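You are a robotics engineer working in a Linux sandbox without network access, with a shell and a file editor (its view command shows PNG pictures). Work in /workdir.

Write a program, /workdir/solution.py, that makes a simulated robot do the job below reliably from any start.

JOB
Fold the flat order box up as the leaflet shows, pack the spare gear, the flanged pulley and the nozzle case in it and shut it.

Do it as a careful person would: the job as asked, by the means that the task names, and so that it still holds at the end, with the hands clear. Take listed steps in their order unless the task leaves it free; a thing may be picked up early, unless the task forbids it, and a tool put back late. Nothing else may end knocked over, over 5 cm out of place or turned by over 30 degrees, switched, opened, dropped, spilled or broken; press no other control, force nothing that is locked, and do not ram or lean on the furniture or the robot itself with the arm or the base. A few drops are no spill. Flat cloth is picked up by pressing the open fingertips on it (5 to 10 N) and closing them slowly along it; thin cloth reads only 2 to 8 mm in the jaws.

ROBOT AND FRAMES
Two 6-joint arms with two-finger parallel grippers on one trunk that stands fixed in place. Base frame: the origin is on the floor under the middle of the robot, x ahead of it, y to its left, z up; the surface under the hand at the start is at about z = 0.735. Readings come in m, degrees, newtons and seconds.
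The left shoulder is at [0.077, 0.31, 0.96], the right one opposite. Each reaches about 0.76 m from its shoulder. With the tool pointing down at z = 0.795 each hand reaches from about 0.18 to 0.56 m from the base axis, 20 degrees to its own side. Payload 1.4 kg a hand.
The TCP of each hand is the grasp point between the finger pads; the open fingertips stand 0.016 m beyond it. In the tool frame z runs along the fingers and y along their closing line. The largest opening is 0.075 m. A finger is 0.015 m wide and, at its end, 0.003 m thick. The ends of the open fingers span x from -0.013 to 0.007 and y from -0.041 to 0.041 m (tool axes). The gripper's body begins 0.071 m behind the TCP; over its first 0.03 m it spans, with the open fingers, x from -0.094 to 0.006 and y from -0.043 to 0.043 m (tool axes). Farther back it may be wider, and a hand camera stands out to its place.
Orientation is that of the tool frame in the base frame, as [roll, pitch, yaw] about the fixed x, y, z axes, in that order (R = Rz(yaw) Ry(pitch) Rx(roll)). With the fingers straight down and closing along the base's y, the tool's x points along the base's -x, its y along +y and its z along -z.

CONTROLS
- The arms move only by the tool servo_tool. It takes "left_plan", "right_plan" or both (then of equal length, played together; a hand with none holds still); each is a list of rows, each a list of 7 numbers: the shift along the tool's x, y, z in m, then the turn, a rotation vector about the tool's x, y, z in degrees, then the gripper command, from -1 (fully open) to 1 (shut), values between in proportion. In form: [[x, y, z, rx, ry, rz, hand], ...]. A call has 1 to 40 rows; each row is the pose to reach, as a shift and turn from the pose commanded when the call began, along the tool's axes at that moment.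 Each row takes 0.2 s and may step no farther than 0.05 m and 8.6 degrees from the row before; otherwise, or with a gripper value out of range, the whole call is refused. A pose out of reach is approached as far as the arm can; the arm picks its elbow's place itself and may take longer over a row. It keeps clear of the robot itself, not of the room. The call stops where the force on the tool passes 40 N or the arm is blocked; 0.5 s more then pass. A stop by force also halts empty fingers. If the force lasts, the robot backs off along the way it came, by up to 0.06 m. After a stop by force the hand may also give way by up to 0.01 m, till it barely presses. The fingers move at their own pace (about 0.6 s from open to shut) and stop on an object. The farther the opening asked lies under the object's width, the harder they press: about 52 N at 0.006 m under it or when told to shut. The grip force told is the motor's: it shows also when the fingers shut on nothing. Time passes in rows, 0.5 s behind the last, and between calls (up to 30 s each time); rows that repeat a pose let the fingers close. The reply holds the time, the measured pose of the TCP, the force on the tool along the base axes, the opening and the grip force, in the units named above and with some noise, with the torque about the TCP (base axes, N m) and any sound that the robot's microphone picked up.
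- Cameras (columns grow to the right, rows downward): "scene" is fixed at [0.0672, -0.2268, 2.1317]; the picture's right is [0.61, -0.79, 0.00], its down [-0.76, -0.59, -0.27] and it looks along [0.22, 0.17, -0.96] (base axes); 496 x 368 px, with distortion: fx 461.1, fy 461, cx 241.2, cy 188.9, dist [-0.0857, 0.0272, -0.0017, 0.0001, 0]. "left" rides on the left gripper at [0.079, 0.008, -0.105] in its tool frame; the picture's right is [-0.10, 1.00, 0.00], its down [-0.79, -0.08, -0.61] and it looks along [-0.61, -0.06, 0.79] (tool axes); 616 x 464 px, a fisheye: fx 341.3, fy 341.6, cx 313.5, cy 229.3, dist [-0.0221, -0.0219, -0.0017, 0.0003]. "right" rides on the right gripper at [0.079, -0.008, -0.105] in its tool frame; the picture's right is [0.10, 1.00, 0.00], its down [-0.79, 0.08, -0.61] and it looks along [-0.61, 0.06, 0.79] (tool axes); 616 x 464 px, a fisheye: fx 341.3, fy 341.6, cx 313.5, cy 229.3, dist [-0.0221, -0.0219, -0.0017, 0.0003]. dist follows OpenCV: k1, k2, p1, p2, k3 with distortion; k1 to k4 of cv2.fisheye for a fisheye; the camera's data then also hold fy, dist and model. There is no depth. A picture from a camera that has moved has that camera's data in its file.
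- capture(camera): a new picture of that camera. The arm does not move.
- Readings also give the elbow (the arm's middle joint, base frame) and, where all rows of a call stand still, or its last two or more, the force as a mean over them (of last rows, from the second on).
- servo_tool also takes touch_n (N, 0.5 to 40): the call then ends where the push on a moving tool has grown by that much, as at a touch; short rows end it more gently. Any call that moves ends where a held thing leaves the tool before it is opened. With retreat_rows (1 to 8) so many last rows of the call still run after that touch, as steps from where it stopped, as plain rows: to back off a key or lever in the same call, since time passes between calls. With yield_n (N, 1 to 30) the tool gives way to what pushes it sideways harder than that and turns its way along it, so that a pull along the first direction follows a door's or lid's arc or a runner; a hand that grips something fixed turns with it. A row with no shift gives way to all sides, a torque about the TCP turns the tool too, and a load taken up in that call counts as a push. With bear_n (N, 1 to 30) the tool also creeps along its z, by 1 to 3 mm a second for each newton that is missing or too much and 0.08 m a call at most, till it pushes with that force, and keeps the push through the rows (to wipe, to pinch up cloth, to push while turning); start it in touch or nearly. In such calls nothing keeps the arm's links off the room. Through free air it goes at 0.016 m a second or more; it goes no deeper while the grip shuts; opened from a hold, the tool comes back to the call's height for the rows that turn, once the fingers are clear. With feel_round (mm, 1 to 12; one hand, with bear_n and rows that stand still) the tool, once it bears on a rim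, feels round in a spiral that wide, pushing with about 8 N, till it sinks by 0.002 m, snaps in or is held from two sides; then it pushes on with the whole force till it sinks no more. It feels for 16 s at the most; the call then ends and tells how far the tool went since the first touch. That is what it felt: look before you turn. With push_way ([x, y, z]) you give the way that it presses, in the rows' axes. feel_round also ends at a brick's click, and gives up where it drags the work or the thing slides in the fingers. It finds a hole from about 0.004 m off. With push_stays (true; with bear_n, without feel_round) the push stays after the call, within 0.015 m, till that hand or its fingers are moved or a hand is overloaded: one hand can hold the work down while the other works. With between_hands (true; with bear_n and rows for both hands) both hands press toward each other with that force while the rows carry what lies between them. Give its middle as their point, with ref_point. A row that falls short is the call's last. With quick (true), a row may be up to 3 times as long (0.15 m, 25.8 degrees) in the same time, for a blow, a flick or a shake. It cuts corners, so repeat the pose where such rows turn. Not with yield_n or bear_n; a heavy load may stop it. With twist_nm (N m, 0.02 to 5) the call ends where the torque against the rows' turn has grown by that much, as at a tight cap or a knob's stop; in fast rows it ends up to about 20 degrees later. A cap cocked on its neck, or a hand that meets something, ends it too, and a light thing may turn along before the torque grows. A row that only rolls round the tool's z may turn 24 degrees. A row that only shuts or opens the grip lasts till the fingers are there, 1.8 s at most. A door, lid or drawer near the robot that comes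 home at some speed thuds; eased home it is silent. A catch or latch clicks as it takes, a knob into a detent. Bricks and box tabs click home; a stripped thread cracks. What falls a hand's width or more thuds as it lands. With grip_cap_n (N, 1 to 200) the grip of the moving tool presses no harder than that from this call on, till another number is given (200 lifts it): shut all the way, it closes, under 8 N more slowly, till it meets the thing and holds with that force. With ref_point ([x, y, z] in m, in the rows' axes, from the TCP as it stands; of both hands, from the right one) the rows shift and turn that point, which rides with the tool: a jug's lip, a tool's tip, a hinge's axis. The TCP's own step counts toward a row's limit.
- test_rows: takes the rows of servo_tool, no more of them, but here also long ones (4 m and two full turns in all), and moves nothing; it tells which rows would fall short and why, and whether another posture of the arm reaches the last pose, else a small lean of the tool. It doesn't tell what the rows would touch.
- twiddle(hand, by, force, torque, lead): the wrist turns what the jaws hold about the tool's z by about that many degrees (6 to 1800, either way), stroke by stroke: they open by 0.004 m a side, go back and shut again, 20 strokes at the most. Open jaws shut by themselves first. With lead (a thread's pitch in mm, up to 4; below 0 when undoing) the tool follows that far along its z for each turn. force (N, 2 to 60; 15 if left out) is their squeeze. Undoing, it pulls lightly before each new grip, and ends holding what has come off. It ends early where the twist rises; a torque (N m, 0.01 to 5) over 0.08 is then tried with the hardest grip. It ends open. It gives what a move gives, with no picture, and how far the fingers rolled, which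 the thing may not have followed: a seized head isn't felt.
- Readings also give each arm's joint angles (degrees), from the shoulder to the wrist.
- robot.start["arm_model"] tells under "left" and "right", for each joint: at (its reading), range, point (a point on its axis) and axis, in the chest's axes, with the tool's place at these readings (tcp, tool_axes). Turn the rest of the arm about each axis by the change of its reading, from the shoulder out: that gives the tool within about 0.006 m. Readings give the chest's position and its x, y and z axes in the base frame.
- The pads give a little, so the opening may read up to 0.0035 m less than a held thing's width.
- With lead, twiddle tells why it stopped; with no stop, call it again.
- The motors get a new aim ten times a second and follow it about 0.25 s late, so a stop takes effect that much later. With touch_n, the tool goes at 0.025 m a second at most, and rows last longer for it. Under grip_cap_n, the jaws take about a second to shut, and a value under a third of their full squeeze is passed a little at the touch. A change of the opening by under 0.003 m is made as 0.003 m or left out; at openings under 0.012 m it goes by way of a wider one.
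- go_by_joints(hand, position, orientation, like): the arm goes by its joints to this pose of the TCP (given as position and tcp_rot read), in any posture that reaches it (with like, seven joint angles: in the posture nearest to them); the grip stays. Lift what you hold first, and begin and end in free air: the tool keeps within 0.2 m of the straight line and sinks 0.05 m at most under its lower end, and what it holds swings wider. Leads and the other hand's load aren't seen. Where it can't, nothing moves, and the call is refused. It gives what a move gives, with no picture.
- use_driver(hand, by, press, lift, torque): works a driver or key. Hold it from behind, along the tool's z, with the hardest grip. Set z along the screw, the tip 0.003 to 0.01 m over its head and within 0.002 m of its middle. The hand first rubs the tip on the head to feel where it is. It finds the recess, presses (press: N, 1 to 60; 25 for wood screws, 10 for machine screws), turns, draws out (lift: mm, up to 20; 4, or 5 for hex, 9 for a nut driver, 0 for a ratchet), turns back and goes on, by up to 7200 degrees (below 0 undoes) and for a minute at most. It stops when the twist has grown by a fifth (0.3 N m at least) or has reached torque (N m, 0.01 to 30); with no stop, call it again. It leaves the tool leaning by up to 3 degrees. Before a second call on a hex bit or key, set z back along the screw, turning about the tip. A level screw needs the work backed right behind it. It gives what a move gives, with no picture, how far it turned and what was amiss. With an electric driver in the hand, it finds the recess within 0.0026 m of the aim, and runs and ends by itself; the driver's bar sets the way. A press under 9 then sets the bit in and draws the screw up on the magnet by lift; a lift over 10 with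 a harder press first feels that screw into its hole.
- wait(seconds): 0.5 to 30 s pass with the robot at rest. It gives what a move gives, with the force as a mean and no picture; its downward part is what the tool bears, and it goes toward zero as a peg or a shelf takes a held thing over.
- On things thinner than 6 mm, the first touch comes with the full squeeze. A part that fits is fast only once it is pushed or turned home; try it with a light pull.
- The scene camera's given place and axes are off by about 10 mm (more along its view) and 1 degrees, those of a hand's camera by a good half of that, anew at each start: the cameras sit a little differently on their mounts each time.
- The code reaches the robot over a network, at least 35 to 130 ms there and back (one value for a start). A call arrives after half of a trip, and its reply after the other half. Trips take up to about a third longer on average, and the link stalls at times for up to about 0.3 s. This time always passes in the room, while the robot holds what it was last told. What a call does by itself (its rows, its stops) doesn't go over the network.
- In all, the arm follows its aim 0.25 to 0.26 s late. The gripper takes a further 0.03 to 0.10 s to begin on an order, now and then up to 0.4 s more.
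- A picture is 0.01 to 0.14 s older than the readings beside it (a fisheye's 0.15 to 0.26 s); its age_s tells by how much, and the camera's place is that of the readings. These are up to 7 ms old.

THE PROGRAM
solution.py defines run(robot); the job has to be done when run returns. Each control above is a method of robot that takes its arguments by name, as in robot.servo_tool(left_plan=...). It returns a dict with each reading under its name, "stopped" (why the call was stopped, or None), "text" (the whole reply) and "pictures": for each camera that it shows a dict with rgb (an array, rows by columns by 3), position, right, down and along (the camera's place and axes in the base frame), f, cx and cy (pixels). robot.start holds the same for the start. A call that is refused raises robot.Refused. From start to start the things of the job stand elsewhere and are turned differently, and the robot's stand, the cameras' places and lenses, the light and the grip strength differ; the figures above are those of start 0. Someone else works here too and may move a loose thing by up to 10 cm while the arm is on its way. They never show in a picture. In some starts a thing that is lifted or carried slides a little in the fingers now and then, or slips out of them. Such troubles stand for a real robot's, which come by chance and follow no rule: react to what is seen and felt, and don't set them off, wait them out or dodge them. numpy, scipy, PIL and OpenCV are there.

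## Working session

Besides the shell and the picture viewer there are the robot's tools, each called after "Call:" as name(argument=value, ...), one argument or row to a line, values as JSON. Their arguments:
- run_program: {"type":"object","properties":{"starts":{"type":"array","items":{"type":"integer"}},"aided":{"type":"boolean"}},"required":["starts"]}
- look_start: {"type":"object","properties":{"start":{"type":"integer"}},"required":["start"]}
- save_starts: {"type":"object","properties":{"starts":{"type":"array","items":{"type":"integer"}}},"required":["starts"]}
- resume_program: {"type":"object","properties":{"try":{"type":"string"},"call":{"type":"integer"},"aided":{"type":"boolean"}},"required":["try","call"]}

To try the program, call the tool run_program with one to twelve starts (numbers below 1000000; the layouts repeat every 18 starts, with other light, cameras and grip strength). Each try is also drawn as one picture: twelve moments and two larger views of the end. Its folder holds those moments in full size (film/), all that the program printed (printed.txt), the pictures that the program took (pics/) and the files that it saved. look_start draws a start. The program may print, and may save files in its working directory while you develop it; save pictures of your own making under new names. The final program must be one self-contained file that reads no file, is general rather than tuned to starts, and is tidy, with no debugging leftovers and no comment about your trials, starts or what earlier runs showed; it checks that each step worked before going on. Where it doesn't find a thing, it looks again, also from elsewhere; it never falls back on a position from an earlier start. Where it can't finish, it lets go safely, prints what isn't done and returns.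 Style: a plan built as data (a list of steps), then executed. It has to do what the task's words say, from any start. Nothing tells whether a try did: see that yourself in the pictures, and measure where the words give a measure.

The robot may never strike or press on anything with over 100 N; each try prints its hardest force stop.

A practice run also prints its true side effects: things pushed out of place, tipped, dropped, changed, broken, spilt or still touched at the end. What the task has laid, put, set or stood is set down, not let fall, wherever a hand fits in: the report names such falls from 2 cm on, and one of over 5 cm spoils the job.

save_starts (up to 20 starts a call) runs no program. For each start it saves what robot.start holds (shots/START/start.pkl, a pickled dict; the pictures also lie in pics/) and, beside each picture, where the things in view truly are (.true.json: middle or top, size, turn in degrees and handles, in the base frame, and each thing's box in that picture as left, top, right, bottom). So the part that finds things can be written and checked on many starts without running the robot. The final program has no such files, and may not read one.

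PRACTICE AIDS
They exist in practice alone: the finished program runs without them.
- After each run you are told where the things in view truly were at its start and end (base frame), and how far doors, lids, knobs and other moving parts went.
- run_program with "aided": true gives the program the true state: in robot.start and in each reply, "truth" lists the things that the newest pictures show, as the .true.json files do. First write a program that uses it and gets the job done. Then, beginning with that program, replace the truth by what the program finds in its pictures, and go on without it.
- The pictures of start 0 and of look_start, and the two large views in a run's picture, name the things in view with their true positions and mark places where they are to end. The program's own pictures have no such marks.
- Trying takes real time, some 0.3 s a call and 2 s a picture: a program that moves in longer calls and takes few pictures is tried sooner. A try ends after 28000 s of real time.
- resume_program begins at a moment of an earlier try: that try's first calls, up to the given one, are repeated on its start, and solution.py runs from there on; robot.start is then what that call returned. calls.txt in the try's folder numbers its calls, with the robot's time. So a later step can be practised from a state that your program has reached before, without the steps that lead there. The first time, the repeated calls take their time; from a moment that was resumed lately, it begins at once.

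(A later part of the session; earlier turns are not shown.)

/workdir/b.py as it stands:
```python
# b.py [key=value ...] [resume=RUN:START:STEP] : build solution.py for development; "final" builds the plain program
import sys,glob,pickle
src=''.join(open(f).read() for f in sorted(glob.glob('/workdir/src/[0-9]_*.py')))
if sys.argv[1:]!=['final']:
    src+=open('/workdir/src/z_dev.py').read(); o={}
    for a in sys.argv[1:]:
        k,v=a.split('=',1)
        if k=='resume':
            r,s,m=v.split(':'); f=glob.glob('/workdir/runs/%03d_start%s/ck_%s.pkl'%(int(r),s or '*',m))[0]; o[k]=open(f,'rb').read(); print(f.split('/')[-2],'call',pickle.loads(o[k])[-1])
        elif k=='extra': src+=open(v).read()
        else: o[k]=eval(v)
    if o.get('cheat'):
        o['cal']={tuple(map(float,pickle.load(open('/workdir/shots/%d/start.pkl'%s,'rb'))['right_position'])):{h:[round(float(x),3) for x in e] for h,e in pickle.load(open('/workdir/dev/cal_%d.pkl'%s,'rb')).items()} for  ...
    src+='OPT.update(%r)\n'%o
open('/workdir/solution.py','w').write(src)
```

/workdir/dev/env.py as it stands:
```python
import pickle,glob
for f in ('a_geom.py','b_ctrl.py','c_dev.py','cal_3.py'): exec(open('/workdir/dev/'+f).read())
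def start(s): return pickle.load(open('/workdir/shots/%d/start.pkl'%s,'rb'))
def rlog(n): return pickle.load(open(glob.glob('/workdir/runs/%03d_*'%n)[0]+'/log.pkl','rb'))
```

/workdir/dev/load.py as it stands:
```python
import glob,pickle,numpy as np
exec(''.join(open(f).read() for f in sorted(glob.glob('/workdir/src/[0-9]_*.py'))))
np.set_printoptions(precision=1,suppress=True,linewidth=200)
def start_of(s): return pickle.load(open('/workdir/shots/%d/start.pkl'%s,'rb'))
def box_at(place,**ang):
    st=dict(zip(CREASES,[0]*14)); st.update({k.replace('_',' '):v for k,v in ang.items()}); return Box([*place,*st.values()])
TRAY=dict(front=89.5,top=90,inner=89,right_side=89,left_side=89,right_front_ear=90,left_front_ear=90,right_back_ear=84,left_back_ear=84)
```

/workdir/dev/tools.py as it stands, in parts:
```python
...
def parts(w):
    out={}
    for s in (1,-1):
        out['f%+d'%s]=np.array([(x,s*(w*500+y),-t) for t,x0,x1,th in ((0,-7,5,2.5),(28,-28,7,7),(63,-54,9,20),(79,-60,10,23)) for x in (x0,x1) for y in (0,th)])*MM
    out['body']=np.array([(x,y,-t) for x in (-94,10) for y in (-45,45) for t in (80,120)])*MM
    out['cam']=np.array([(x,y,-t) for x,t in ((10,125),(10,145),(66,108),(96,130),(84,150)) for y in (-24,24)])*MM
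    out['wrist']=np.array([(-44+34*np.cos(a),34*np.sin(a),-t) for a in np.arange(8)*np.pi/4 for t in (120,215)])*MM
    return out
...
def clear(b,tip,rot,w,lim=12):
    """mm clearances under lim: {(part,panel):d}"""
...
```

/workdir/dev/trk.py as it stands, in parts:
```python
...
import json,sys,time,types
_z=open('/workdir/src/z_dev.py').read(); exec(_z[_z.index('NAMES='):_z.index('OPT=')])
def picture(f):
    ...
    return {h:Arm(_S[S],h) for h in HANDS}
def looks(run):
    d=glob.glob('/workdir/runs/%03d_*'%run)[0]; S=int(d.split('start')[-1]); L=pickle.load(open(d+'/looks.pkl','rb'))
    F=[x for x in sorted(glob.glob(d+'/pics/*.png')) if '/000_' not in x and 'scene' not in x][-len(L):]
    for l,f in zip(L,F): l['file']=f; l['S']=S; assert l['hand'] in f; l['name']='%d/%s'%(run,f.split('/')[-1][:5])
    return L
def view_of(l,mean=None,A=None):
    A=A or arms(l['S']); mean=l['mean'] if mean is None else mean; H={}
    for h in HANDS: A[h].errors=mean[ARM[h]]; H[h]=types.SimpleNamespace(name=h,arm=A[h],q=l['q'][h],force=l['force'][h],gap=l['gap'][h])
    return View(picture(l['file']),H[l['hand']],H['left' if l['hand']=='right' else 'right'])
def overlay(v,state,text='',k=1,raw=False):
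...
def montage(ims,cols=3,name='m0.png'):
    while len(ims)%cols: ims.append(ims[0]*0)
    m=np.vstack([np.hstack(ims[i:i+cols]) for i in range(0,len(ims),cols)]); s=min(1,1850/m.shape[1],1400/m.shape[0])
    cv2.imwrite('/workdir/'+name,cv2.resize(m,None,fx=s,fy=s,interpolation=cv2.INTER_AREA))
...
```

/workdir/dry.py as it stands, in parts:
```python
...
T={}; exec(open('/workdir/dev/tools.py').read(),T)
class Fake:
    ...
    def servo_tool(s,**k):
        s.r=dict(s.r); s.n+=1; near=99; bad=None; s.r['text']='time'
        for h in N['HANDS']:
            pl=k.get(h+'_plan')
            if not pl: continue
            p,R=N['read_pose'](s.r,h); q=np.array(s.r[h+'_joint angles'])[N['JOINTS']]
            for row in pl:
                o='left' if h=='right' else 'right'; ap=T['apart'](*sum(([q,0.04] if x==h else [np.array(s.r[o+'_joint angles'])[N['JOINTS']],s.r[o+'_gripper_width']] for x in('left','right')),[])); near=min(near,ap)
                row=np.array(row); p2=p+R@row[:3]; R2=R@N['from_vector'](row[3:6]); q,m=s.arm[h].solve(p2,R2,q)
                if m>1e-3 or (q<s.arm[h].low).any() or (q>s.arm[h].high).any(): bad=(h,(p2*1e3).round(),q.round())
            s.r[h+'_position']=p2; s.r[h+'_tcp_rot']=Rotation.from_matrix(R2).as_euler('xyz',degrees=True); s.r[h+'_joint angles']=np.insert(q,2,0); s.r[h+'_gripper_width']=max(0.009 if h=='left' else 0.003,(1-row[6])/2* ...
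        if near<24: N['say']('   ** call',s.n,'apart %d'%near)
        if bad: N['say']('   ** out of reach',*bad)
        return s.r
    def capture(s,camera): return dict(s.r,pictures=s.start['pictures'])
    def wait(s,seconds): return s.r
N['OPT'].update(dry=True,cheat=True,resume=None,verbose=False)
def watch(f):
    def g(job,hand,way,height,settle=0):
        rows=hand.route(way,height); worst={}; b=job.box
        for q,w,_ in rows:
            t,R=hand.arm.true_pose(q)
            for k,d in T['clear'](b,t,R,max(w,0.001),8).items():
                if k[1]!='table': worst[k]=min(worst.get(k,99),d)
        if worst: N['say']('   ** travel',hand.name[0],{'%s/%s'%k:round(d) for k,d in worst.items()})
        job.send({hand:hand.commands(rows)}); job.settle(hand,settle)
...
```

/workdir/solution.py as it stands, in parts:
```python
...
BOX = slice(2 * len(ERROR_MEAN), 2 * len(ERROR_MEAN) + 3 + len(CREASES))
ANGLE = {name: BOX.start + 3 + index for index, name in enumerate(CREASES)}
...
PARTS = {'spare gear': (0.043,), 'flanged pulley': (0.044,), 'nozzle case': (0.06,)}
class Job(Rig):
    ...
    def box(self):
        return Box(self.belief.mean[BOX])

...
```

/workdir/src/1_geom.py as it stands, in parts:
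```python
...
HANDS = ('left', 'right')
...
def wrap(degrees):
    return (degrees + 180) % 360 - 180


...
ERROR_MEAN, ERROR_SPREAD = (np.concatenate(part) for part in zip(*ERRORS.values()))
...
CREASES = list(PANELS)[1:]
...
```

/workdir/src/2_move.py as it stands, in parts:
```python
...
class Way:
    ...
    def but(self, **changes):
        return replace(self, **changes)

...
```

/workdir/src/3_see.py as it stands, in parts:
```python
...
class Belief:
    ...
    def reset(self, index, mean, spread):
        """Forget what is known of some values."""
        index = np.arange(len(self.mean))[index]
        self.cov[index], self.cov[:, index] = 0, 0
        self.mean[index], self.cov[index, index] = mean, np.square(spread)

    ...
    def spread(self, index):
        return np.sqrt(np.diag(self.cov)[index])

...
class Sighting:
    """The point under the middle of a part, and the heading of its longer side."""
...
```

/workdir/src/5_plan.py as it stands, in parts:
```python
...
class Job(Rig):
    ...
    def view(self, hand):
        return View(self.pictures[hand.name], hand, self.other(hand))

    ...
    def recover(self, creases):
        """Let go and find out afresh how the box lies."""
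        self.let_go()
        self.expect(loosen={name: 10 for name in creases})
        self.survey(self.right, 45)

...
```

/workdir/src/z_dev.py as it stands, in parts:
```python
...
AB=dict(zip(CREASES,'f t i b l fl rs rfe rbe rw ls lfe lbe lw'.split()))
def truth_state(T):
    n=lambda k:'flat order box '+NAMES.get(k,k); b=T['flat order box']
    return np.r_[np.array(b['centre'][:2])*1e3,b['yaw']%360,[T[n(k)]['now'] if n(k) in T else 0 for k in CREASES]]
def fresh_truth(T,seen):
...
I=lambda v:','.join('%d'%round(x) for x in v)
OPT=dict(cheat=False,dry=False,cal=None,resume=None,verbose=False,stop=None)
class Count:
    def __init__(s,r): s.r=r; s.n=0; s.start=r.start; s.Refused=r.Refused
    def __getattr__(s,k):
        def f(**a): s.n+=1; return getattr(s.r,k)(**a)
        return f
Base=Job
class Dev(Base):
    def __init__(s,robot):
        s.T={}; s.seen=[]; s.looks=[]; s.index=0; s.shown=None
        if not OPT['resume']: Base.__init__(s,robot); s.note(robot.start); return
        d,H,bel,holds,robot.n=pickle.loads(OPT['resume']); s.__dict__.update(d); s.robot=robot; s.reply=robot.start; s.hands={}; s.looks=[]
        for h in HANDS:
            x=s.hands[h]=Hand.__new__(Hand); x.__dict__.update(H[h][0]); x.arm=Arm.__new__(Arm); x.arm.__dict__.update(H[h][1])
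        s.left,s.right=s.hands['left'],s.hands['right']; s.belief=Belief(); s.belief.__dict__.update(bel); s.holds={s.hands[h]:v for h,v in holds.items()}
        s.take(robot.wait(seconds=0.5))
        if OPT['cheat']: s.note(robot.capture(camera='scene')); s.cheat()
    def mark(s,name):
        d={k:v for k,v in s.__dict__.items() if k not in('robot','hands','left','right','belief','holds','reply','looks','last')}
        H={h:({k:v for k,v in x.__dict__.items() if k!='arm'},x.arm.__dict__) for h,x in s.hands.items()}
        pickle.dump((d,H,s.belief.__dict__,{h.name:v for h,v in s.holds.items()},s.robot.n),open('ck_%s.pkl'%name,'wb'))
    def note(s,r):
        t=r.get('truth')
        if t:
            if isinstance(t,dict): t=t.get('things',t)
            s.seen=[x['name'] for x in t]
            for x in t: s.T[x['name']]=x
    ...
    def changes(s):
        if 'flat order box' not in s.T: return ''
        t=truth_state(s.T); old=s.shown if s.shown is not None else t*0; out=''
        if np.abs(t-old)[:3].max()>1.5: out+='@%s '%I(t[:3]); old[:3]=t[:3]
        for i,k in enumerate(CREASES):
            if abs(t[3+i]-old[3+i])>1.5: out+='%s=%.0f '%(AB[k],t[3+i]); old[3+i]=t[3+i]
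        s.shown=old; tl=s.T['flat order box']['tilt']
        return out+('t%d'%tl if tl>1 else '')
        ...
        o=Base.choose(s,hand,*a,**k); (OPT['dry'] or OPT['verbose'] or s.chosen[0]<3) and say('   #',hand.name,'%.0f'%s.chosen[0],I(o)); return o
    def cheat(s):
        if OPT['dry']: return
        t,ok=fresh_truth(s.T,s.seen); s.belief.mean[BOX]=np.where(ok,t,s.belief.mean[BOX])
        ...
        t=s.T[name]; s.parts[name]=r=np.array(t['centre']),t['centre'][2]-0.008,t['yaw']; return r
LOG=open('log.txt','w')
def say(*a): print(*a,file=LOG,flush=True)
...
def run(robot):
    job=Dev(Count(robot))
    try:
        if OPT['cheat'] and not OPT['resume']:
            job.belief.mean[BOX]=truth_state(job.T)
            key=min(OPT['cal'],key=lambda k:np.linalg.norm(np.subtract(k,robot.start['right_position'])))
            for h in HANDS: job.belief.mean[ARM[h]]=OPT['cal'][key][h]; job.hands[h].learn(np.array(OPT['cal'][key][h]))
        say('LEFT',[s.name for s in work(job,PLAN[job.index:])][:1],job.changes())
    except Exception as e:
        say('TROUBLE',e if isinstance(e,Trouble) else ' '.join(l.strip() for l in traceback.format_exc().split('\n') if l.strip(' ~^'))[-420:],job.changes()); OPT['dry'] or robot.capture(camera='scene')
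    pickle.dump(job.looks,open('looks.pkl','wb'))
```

```bash
cd /workdir; cp src/z_dev.py dev/z_dev_cheat.py; python3 - <<'E'
s=open('src/z_dev.py').read()
s=s.replace("OPT=dict(cheat=False,dry=False,cal=None,resume=None,verbose=False,stop=None)","OPT=dict(dry=False,resume=None,verbose=False,stop=None)")
s=s.replace("        if OPT['cheat']: s.note(robot.capture(camera='scene')); s.cheat()\n","        s.pictures={h:robot.capture(camera=h)['pictures'][h] for h in HANDS}; s.gauged=set(s.gauged)\n")
s=s.replace("'reply','looks','last')}","'reply','looks','last','pictures','parts')}; d['parts']={}; d['_parts']={k:v and (v.foot,v.yaw) for k,v in s.parts.items()}")
s=s.replace("s.hands={}; s.looks=[]\n","s.hands={}; s.looks=[]; s.parts={k:v and Sighting(*v) for k,v in s._parts.items()}\n")
s=s.replace('''    def __getattr__(s,k):
        def f(**a): s.n+=1; return getattr(s.r,k)(**a)''','''    def __getattr__(s,k):
        def f(**a):
            s.n+=1; r=getattr(s.r,k)(**a)
            if k=='capture' and JOB: JOB[0].note(r); JOB[0].shot=s.n
            return r''')
a=s.index("    def cheat(s):"); b=s.index("LOG=open")
s=s[:a]+'''    def recover(s,creases):
        import sys; say('  RECOVER',sys.exc_info()[1],s.changes()); Base.recover(s,creases)
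JOB=[]
_best,_part,_search=best_fit,see_part,search_box
def best_fit(view,belief,earlier):
    fit=_best(view,belief,earlier); s=JOB[0]; hand='left' if view.arm is s.left.arm else 'right'
    s.looks.append(dict(hand=hand,step=s.index,q={h:x.q for h,x in s.hands.items()},force={h:x.force for h,x in s.hands.items()},gap={h:x.gap for h,x in s.hands.items()},mean=belief.mean.copy(),cov=np.float32(belief.cov),earlier=earlier,after=fit.belief.mean.copy(),T=dict(s.T),seen=s.seen,n=s.shot))
    m=fit.belief.mean[BOX]; sp=fit.belief.spread(BOX); out=' '.join('%s~%.0f'%(AB[k],m[3+i])+('(%.0f)'%sp[3+i] if sp[3+i]>2.5 else '') for i,k in enumerate(CREASES) if belief.spread(ANGLE[k])>3.5 or abs(m[3+i]-belief.mean[ANGLE[k]])>3)
    if 'flat order box' in s.T:
        t,ok=fresh_truth(s.T,s.seen); d=m-t; d[2]=wrap(d[2]); out+=' | '+s.changes()+' | E '+I(d[:3])+' '+' '.join('%s%+.0f'%(AB[k],d[3+i]) for i,k in enumerate(CREASES) if ok[3+i] and abs(d[3+i])>3)
    else: out+=' @'+I(m[:3])
    OPT['dry'] or say('  %s%d n%d .%d'%(hand[0],s.shot,fit.lines,fit.share*100),out); return fit
def see_part(view,part):
    r=_part(view,part); s=JOB[0]; name=[k for k in PARTS if PARTS[k] is part][0]; t=s.T.get(name)
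    OPT['dry'] or say('  part',name[-6:],r and I(np.r_[r.foot*1e3,r.yaw%180]),t and I(np.r_[np.array(t['centre'][:2])*1e3,t['foot_top_z'][0]*1e3,t['yaw']%180,t['tilt']])); return r
'''+s[b:]
a=s.index("        if OPT['cheat'] and not OPT['resume']:"); b=s.index("        say('LEFT'")
s=s[:a]+s[b:]
s=s.replace("    job=Dev(Count(robot))\n","    JOB.clear(); job=Dev(Count(robot)); JOB.append(job)\n")
s=s.replace("s.index=0; s.shown=None","s.index=0; s.shown=None; s.shot=0")
open('src/z_dev.py','w').write(s)
s=open('b.py').read()
a=s.index("    if o.get('cheat')"); b=s.index("    src+='OPT")
open('b.py','w').write(s[:a]+s[b:])
s=open('dry.py').read()
s=s.replace("N['OPT'].update(dry=True,cheat=True,resume=None,verbose=False)\n","""N['OPT'].update(dry=True,resume=None,verbose=False)
exec('''
def _best(view,belief,earlier):
    b=belief.but(BOX,belief.mean[BOX],0.7); n=BOX.start; b.reset(slice(0,n),b.mean[:n],np.r_[ERROR_SPREAD,ERROR_SPREAD]*0.1); return Fit(b,50,1,100)
def search_box(view,belief,swing): return Fit(belief.but(PLACE,truth_state(JOB[0].T)[:3] if swing>90 else belief.mean[PLACE],1))
def see_fingertips(view,belief,gap): return belief
def _part(view,part):
    s=JOB[0]; name=[k for k in PARTS if PARTS[k] is part][0]; t=s.T[name]
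    if s.parts.get(name) and np.linalg.norm(s.left.tip[:2]-s.box.origin[:2])<0.1: return Sighting(s.box.origin,0)
    return Sighting(np.r_[t['centre'][:2],0.746],t['yaw'])
''',N)
""")
open('dry.py','w').write(s)
s=open('dev/trk.py').read()
a=s.index("    F=[x for x in sorted"); b=s.index("    return L")
s=s[:a]+'''    F={int(x.split('/')[-1][:3]):x for x in glob.glob(d+'/pics/*.png')}; off=0
    if L and not all(l['n'] in F and l['hand'] in F[l['n']] for l in L): off=[o for o in range(-700,700) if all(l['n']+o in F and l['hand'] in F[l['n']+o] for l in L)][0]
    for l in L: l['file']=F[l['n']+off]; l['S']=S; l['name']='%d/%d'%(run,l['n'])
'''+s[b:]
open('dev/trk.py','w').write(s)
E
python3 b.py verbose=0; time python3 dry.py 7 | cut -c1-330
```

```text
dry run: calls 20

00 find the box 
01 start the right side  # right 20 0,0,120,0 # right 24 -45,-15,1 TROUBLE , in run File "<string>", line 1947, in work File "<string>", line 2044, in perform File "<string>", line 1937, in perform File "<string>", line 1227, in prise File "<string>", line 1743, in glance File "/workdir/dry.py", line 44, in g for k,d in T['clear
real	0m2.498s
user	0m2.912s
sys	0m0.084s
```

```bash
cd /workdir; grep TROUBLE /tmp/dry/log.txt | cut -c280-; grep -n "def clear" -A22 dev/tools.py | cut -c1-200
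```

```text
.001),8).items(): File "<string>", line 28, in clear File "<string>", line 16, in hulls TypeError: type numpy.ndarray doesn't define __round__ method 
25:def clear(b,tip,rot,w,lim=12):
26-    """mm clearances under lim: {(part,panel):d}"""
27-    out={}
28-    for n,(p,h) in hulls(w).items():
29-        W=p@rot.T+tip; m=W[:,0]>0.27
30-        if m.any() and (W[m,2].min()-TABLE)/MM<lim: out[n,'table']=(W[m,2].min()-TABLE)/MM
31-    if b is not None:
32-      for name in PANELS:
33-        L=(b.at(PP[name],name)-tip)@rot
34-        for n,(p,h) in hulls(w).items():
35-            m=((L>p.min(0)-lim*MM)&(L<p.max(0)+lim*MM)).all(1)
36-            if m.any():
37-                d=(L[m]@h.equations[:,:3].T+h.equations[:,3]).max(1).min()/MM
38-                if d<lim: out[n,name]=d
39-    return out
40-def low(tip,rot,w):
41-    P=parts(w); W=np.concatenate([P['body'],P['cam'],P['wrist'],P['f+1'][8:],P['f-1'][8:]])@rot.T+tip; m=W[:,0]>0.27
42-    return (W[m,2].min()-TABLE)/MM if m.any() else 99
43-def ik(h,tip,rot,q=None):
44-    A=ARMS[h]; W=tip+rot@[-0.044,0,-0.182]-A.points[0]; az=heading(W); Rz=turn(Z,-az); z=Rz@rot[:,2]
45-    pitch=np.degrees(np.arctan2(z[0],-z[2])); sg=1 if h=='right' else -1; q5=90+np.degrees(np.arcsin(z[1]))*SG5*sg
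46-    r=np.hypot(*W[:2]); p4=np.array([r-0.074*np.sin(np.radians(pitch))-0.02,W[2]-0.041+0.074*np.cos(np.radians(pitch))]); d=np.linalg.norm(p4)
47-    if d>L1+L2-0.003 or d<0.08: return None
```

```bash
cd /workdir; sed -i "s/max(w,0.001)/max(float(w),0.001)/" dry.py; time python3 dry.py 7 | sed 's/ # [a-z]* [-0-9]* [-0-9,]*//g' | cut -c1-400
```

```text
dry run: calls 339

00 find the box 
01 start the right side 
02 start the left side  ** travel r {'f+1/right side': 5}
03 fold the left side up 
04 fold the right side up 
05 fold the right front ear in
06 fold the right back ear in 
07 fold the left back ear in 
08 fold the left front ear in 
09 start the inner wall 
10 curl the inner wall up 
11 lift the front wall 
12 roll the front wall over th ** call 140 apart 20 ** call 142 apart 23
13 press the tabs home 
14 raise the back wall and the ** call 167 apart 23
15 fold the right wing in  ** call 171 apart 23
16 fold the left wing in 
17 set the left wing 
18 set the right wing 
19 fold the flap 
20 pack the spare gear  RECOVER the spare gear is not in the fingers RECOVER the spare gear is not in the fingers RECOVER the spare gear is not in the fingers RECOVER the spare gear is not in the fingers RECOVER the spare gear is not in the fingers RECOVER the spare gear is not in the fingers RECOVER the spare gear is not in the fingers RECOVER the spare gear is not in the fingers RECOVER the spar
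real	0m24.171s
user	0m30.923s
sys	0m0.412s
```

```bash
cd /workdir; sed -i "s/max(0.009 if h=='left' else 0.003,/max((0.043 if N['JOB'] and 20<=N['JOB'][0].index<=22 else 0.009) if h=='left' else 0.003,/" dry.py; python3 dry.py 7 | sed 's/ # [a-z]* [-0-9]* [-0-9,]*//g' | cut -c1-400 | tail -6; python3 b.py verbose=0
```

```text
19 fold the flap 
20 pack the spare gear 
21 pack the flanged pulley 
22 pack the nozzle case 
23 stand the back wall up 
24 shut the lid  LEFT []
```

Call:
run_program(
  starts=[7,3],
  aided=true,
)

```text
start 7: the program ran to its end; ended at 385 s after 174 calls; force stops 0; side effects: none; picture: runs/078_start7/film.png
truly, at the start (base frame, m): flat order box middle [0.505, -0.191, 0.736], turned 164.0 degrees; spare gear middle [0.437, 0.154, 0.754], turned -96.0 degrees; flat order box inside top [0.505, -0.193, 0.738], turned 164.0 degrees; flanged pulley middle [0.52, 0.145, 0.754], turned -96.0 degrees; nozzle case middle [0.602, 0.135, 0.754], turned -92.0 degrees; flat order box right side middle [0.394, -0.16, 0.736], turned to 0.0 degrees (shut 90.0, open 0.0); order board middle [0.515, 0.145, 0.74], turned -96.0 degrees; flat order box right back ear middle [0.367, -0.256, 0.736], turned to 0.0 degrees (shut 90.0, open 0.0); flat order box right front ear middle [0.423, -0.061, 0.736], turned to -0.0 degrees (shut 90.0, open 0.0); flat order box right lid wing middle [0.349, -0.354, 0.736], turned to 0.0 degrees (shut 90.0, open 0.0); flat order box back wall middle [0.478, -0.288, 0.736], turned to -0.0 degrees (shut 90.0, open 0.0); flat order box front wall middle [0.533, -0.095, 0.736], turned to -0.0 degrees (shut 90.0, open 0.0); flat order box wall top middle [0.541, -0.068, 0.736], turned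 to -0.0 degrees (shut 90.0, open 0.0); flat order box inner wall middle [0.548, -0.042, 0.736], turned to 0.0 degrees (shut 90.0, open 0.0); flat order box lid middle [0.451, -0.38, 0.736], turned to 0.0 degrees (shut 90.0, open 0.0); flat order box left side middle [0.617, -0.223, 0.736], turned to 0.0 degrees (shut 90.0, open 0.0)
truly, at the end (base frame, m): flat order box middle [0.414, -0.147, 0.737], turned -164.0 degrees; spare gear middle [0.437, 0.154, 0.754], turned -96.0 degrees; flat order box inside top [0.414, -0.148, 0.738], turned -164.0 degrees; flanged pulley middle [0.52, 0.145, 0.754], turned -96.0 degrees; nozzle case middle [0.602, 0.135, 0.754], turned -92.0 degrees; flat order box right side middle [0.307, -0.177, 0.752], turned to 38.7 degrees (shut 90.0, open 0.0); flat order box right back ear middle [0.335, -0.273, 0.752], turned to 0.2 degrees (shut 90.0, open 0.0); flat order box back wall middle [0.441, -0.244, 0.737], turned to -0.0 degrees (shut 90.0, open 0.0); flat order box right front ear middle [0.28, -0.078, 0.751], turned to -0.1 degrees (shut 90.0, open 0.0); flat order box front wall middle [0.386, -0.05, 0.737], turned to 0.0 degrees (shut 90.0, open 0.0); flat order box left side middle [0.521, -0.116, 0.749], turned to 31.4 degrees (shut 90.0, open 0.0); flat order box wall top middle [0.379, -0.023, 0.737], turned to 0.0 degrees (shut 90.0, open 0.0); flat order box left back ear middle [0.549, -0.213, 0.749], turned to 0.3 degrees (shut 90.0, open 0.0); flat order box inner wall middle [0.371, 0.002, 0.737], turned to -0.0 degrees (shut 90.0, open 0.0); flat order box left front ear middle [0.493, -0.018, 0.749], turned to 0.3 degrees (shut 90.0, open 0.0); flat order box lid middle [0.467, -0.336, 0.737], turned to 0.0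 degrees (shut 90.0, open 0.0)
truly, parts that move: flat order box right side turns from 90 (shut) to 0 (open) degrees: 0 at the start, 0 to 77.2 on the way, 38.7 at the end; flat order box right back ear turns from 90 (shut) to 0 (open) degrees: 0 at the start, 0 to 0.3 on the way, 0.2 at the end; flat order box right front ear turns from 90 (shut) to 0 (open) degrees: -0 at the start, -0.1 to -0 on the way, -0.1 at the end; flat order box right lid wing turns from 90 (shut) to 0 (open) degrees: 0 at the start, 0 to 0.1 on the way, 0.1 at the end; flat order box back wall turns from 90 (shut) to 0 (open) degrees: -0 at the start, -0.1 to 0.2 on the way, -0 at the end; flat order box front wall turns from 90 (shut) to 0 (open) degrees: -0 at the start, -0 to 0.4 on the way, 0 at the end; flat order box wall top turns from 90 (shut) to 0 (open) degrees: -0 at the start, -0 to -0 on the way, 0 at the end; flat order box inner wall turns from 90 (shut) to 0 (open) degrees: 0 at the start, 0 to 0 on the way, -0 at the end

start 3: the program ran to its end; ended at 115 s after 42 calls; force stops 0; side effects: none; picture: runs/078_start3/film.png
truly, at the start (base frame, m): flat order box middle [0.489, -0.182, 0.736], turned 177.0 degrees; spare gear middle [0.403, 0.12, 0.754], turned -78.0 degrees; flat order box inside top [0.489, -0.184, 0.738], turned 177.0 degrees; flanged pulley middle [0.484, 0.138, 0.754], turned -78.0 degrees; nozzle case middle [0.565, 0.156, 0.754], turned -74.0 degrees; flat order box right side middle [0.373, -0.176, 0.736], turned to 0.0 degrees (shut 90.0, open 0.0); flat order box right front ear middle [0.379, -0.074, 0.736], turned to -0.0 degrees (shut 90.0, open 0.0); flat order box right back ear middle [0.368, -0.276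, 0.736], turned to 0.0 degrees (shut 90.0, open 0.0); flat order box front wall middle [0.494, -0.082, 0.736], turned to -0.0 degrees (shut 90.0, open 0.0); flat order box wall top middle [0.496, -0.054, 0.736], turned to -0.0 degrees (shut 90.0, open 0.0); flat order box inner wall middle [0.497, -0.028, 0.736], turned to 0.0 degrees (shut 90.0, open 0.0); flat order box back wall middle [0.483, -0.283, 0.736], turned to -0.0 degrees (shut 90.0, open 0.0); flat order box right lid wing middle [0.373, -0.376, 0.736], turned to 0.0 degrees (shut 90.0, open 0.0); flat order box lid middle [0.478, -0.378, 0.736], turned to 0.0 degrees (shut 90.0, open 0.0); flat order box left side middle [0.604, -0.189, 0.736], turned to 0.0 degrees (shut 90.0, open 0.0); flat order box left front ear middle [0.61, -0.087, 0.736], turned to -0.0 degrees (shut 90.0, open 0.0)
truly, at the end (base frame, m): flat order box middle [0.489, -0.182, 0.736], turned 177.0 degrees; spare gear middle [0.403, 0.12, 0.754], turned -78.0 degrees; flat order box inside top [0.489, -0.184, 0.738], turned 177.0 degrees; flanged pulley middle [0.484, 0.138, 0.754], turned -78.0 degrees; nozzle case middle [0.565, 0.156, 0.754], turned -74.0 degrees; flat order box right front ear middle [0.379, -0.074, 0.736], turned to -0.0 degrees (shut 90.0, open 0.0); flat order box right side middle [0.373, -0.176, 0.736], turned to 0.0 degrees (shut 90.0, open 0.0); flat order box front wall middle [0.494, -0.082, 0.736], turned to -0.0 degrees (shut 90.0, open 0.0); flat order box wall top middle [0.496, -0.054, 0.736], turned to -0.0 degrees (shut 90.0, open 0.0); flat order box inner wall middle [0.497, -0.028, 0.736], turned to 0.0 degrees (shut 90.0, open 0.0); flat order box right back ear middle [0.368, -0.276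, 0.736], turned to 0.0 degrees (shut 90.0, open 0.0); flat order box right lid wing middle [0.373, -0.376, 0.736], turned to 0.0 degrees (shut 90.0, open 0.0); flat order box back wall middle [0.483, -0.283, 0.736], turned to -0.0 degrees (shut 90.0, open 0.0); flat order box left front ear middle [0.61, -0.087, 0.736], turned to -0.0 degrees (shut 90.0, open 0.0); flat order box left side middle [0.604, -0.189, 0.736], turned to 0.0 degrees (shut 90.0, open 0.0); flat order box lid flap middle [0.473, -0.469, 0.736], turned to 0.0 degrees (shut 90.0, open 0.0)
truly, parts that move: flat order box right side turns from 90 (shut) to 0 (open) degrees: 0 at the start, 0 to 0 on the way, 0 at the end; flat order box right front ear turns from 90 (shut) to 0 (open) degrees: -0 at the start, -0 to -0 on the way, -0 at the end; flat order box right back ear turns from 90 (shut) to 0 (open) degrees: 0 at the start, 0 to 0 on the way, 0 at the end; flat order box front wall turns from 90 (shut) to 0 (open) degrees: -0 at the start, -0 to -0 on the way, -0 at the end; flat order box wall top turns from 90 (shut) to 0 (open) degrees: -0 at the start, -0 to -0 on the way, -0 at the end; flat order box inner wall turns from 90 (shut) to 0 (open) degrees: 0 at the start, 0 to 0 on the way, 0 at the end; flat order box back wall turns from 90 (shut) to 0 (open) degrees: -0 at the start, -0 to -0 on the way, -0 at the end; flat order box right lid wing turns from 90 (shut) to 0 (open) degrees: 0 at the start, 0 to 0 on the way, 0 at the end
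```

```bash
cd /workdir; cut -c1-130 runs/078_start7/log.txt | head -90; cut -c1-130 runs/078_start3/log.txt | head -30
```

```text
00 find the box (call 0, 0s) @505,-191,164 
  r3 n210 .92  |  | E 5,9,1 
  r5 n201 .93  |  | E 1,6,0 
  r7 n148 .84  |  | E 0,7,1 
  r9 n164 .93  |  | E 0,7,0 
  r11 n175 .91  |  | E -1,8,0 
  l14 n204 .92  |  | E -8,-12,-1 
  r17 n203 .91  |  | E -1,9,0 
  r19 n204 .93  |  | E -1,8,1 
  r21 n145 .91  |  | E -1,8,1 
  r23 n165 .91  |  | E -1,8,1 
  r25 n174 .93  |  | E -1,8,1 
  l28 n204 .95  |  | E -3,-21,-1 
01 start the right side (call 28, 73s) 
  r31 n150 .90  |  | E 1,-6,0 
  r34 n170 .89  | @469,-178,165  | E 0,-5,0 
  r36 n125 .88  |  | E 1,-5,0 
  r43 n160 .92 rs~19 | @466,-177,165 rs=19  | E 1,-5,-1 
  r45 n127 .87  |  | E 1,-6,0 
  r54 n143 .88 rs~35 | @464,-177,165 rs=34  | E 0,-7,0 
02 start the left side (call 54, 137s) 
  r56 n143 .88  |  | E 1,-7,0 
  r63 n128 .90 rs~37 | @441,-181,141  | E 1,-6,-1 
  r65 n111 .84  |  | E 1,-6,-1 
  r72 n116 .86 ls~6 | ls=5  | E 2,-6,0 rs+4
  r74 n116 .84  |  | E 1,-6,-1 
  r81 n145 .90 ls~18 | @440,-179,141 ls=18  | E 0,-6,-1 
  r83 n120 .86  |  | E 0,-5,0 
  r92 n148 .90 ls~31 | @438,-177,142 ls=32  | E 1,-6,-1 
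03 fold the left side up (call 92, 226s) 
  r94 n152 .82  |  | E 1,-6,-1 
  l102 n151 .86 rs~77 | @408,-147,196 rs=77  | E 5,-6,-1 
  RECOVER the box has moved 
  r111 n214 .95 ls~32(3) | @414,-147,196 rs=39  | E 3,-4,-1 rs+39
  r113 n157 .91  |  | E 3,-4,-1 rs+40
  RECOVER the right side is not in the fingers 
  r123 n211 .93 ls~32(3) |  | E 2,-3,-1 rs+40
  r125 n157 .92  |  | E 2,-4,-1 rs+40
  RECOVER the right side is not in the fingers 
  r136 n213 .92 ls~32(3) |  | E 2,-3,-1 rs+40
  r138 n157 .88  |  | E 2,-4,-1 rs+41
  RECOVER the right side is not in the fingers 
  r148 n213 .93 ls~32(3) |  | E 1,-4,-1 rs+41
  r150 n155 .89  |  | E 1,-5,-1 rs+41
  RECOVER the right side is not in the fingers 
  r161 n212 .94 ls~32(3) |  | E 3,-3,-1 rs+43
  r163 n154 .88  |  | E 2,-4,-1 rs+43
  RECOVER the right side is not in the fingers 
  r174 n210 .92 ls~32(3) |  | E 3,-4,-1 rs+44
LEFT ['fold the left side up'] 
00 find the box (call 0, 0s) @489,-182,177 
  r3 n206 .92  |  | E -10,-9,-5 
  r5 n190 .95  |  | E -8,-9,-2 
  r7 n137 .83  |  | E -9,-8,-1 
  r9 n156 .93  |  | E -9,-9,-1 
  r11 n156 .92  |  | E -9,-8,-1 
  l14 n184 .90  |  | E 7,2,2 
  r17 n188 .94  |  | E -11,-6,-1 
  r19 n187 .94  |  | E -10,-8,0 
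  r21 n133 .88  |  | E -10,-8,0 
  r23 n158 .91  |  | E -10,-8,0 
  r25 n158 .93  |  | E -10,-8,0 
  l28 n189 .90  |  | E 6,2,2 
  r31 n191 .92  |  | E -11,-7,0 
  r33 n187 .93  |  | E -10,-8,0 
  r35 n139 .82  |  | E -10,-8,0 
  r37 n157 .91  |  | E -10,-8,0 
  r39 n159 .91  |  | E -10,-8,0 
  l42 n189 .91  |  | E 7,2,2 
LEFT ['find the box'] 
```

```bash
cd /workdir; cat > /tmp/t5.py <<'E'
exec(open('/workdir/dev/trk.py').read())
ims=[]; K=1.5 if len(sys.argv)<=5 else 1
for a in sys.argv[1:]:
    run,S,n=a.split('/'); l=[l for l in looks(int(run),S) if l['n']==int(n)][0]; v=view_of(l); ims.append(overlay(v,l['after'],a,k=K))
montage(ims,2 if K>1 else 3)
E
python3 - <<'E'
s=open('/workdir/dev/trk.py').read()
s=s.replace("def looks(run):\n    d=glob.glob('/workdir/runs/%03d_*'%run)[0]","def looks(run,S='*'):\n    d=glob.glob('/workdir/runs/%03d_start%s'%(run,S))[0]")
s=s.replace("l['name']='%d/%d'%(run,l['n'])","l['name']='%d/%d/%d'%(run,S,l['n'])")
open('/workdir/dev/trk.py','w').write(s)
E
python3 /tmp/t5.py 78/3/14 78/7/14 78/7/28 78/7/111 78/7/43 78/7/72
```

```text
Traceback (most recent call last):
  File "/tmp/t5.py", line 4, in <module>
    run,S,n=a.split('/'); l=[l for l in looks(int(run),S) if l['n']==int(n)][0]; v=view_of(l); ims.append(overlay(v,l['after'],a,k=K))
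                                        ~~~~~^^^^^^^^^^^^
  File "<string>", line 15, in looks
IndexError: list index out of range
```

View /workdir/m0.png

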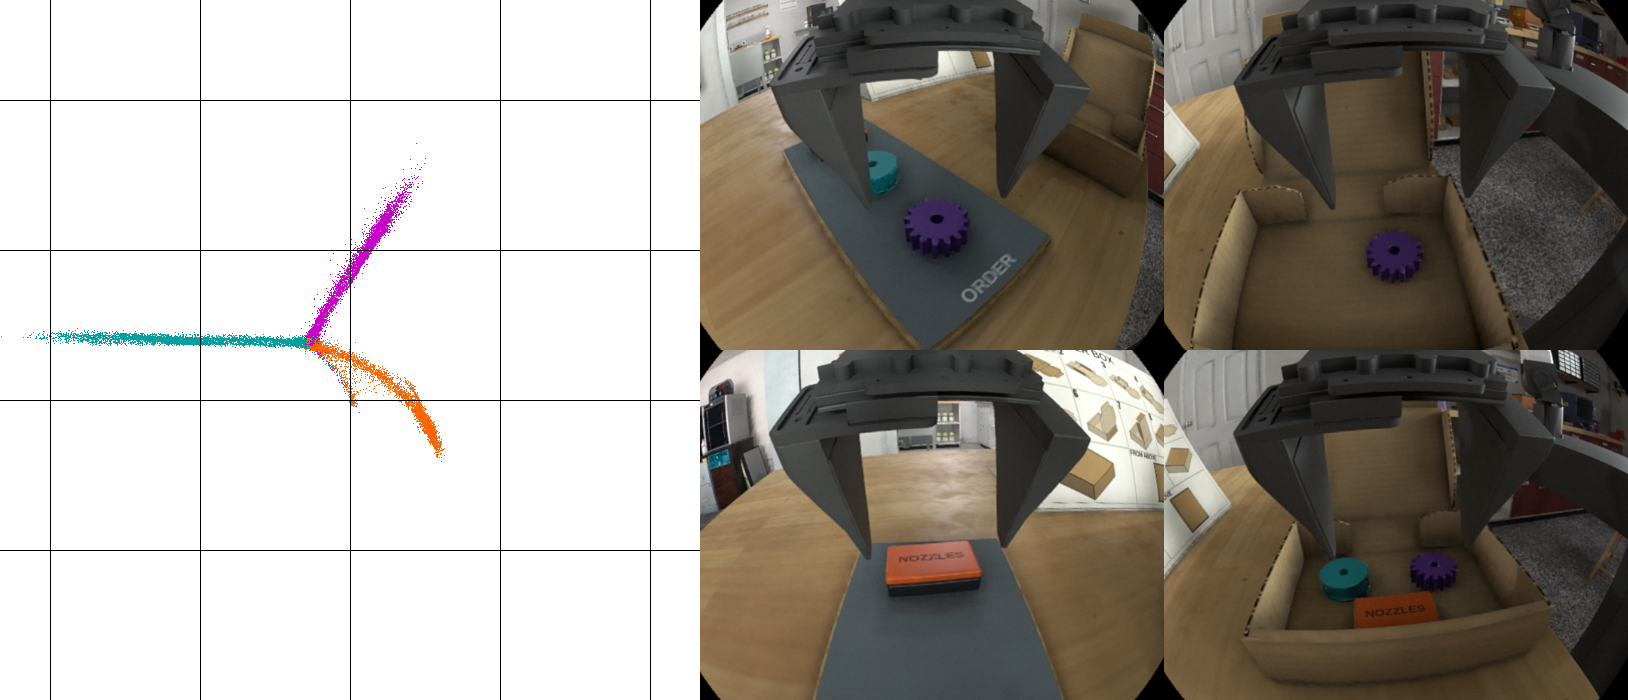

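```bash
cd /workdir; ls runs/078_start3/pics | grep png | tr '\n' ' '; ls runs/078_start7/pics | grep png | tail -12| tr '\n' ' '; head -20 runs/078_start3/calls.txt | cut -c1-80
```

```text
000_left.png 000_right.png 000_scene.png 003_right.png 006_right.png 009_right.png 011_right.png 014_right.png 018_left.png 022_right.png 025_right.png 028_right.png 030_right.png 033_right.png 037_left.png 041_right.png 044_right.png 047_right.png 049_right.png 052_right.png 056_left.png 128_left.png 139_right.png 141_right.png 152_right.png 155_right.png 167_right.png 169_right.png 180_right.png 182_right.png 194_right.png 197_right.png 208_right.png 1 3.0 s servo_tool
2 5.0 s servo_tool
3 5.0 s capture
4 13.8 s servo_tool
5 13.8 s capture
6 18.9 s servo_tool
7 18.9 s capture
8 21.5 s servo_tool
9 21.6 s capture
10 29.0 s servo_tool
11 29.0 s capture
12 33.5 s servo_tool
13 36.9 s servo_tool
14 36.9 s capture
15 42.1 s servo_tool
16 45.7 s servo_tool
17 45.7 s capture
18 52.2 s servo_tool
19 52.4 s capture
20 57.6 s servo_tool
```

```bash
cd /workdir; python3 - <<'E'
s=open('/workdir/dev/trk.py').read()
a=s.index("    F={int(x.split"); b=s.index("    for l in L: l['file']")
s=s[:a]+'''    F=sorted((x for x in glob.glob(d+'/pics/*.png') if '/000_' not in x),key=lambda x:int(x.split('/')[-1].split('_')[0])); off=0
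    F=dict(zip([int(x.split()[0]) for x in open(d+'/calls.txt') if 'capture' in x][::-1],F[::-1]))
    if L and not all(l['n'] in F and l['hand'] in F[l['n']] for l in L): off=[o for o in sorted(range(-700,700),key=abs) if all(l['n']+o in F and l['hand'] in F[l['n']+o] for l in L)][0]
'''+s[b:]
open('/workdir/dev/trk.py','w').write(s)
E
python3 /tmp/t5.py 78/3/14 78/7/14 78/7/28 78/7/111 78/7/43 78/7/72 && echo OK
```

```text
OK
```

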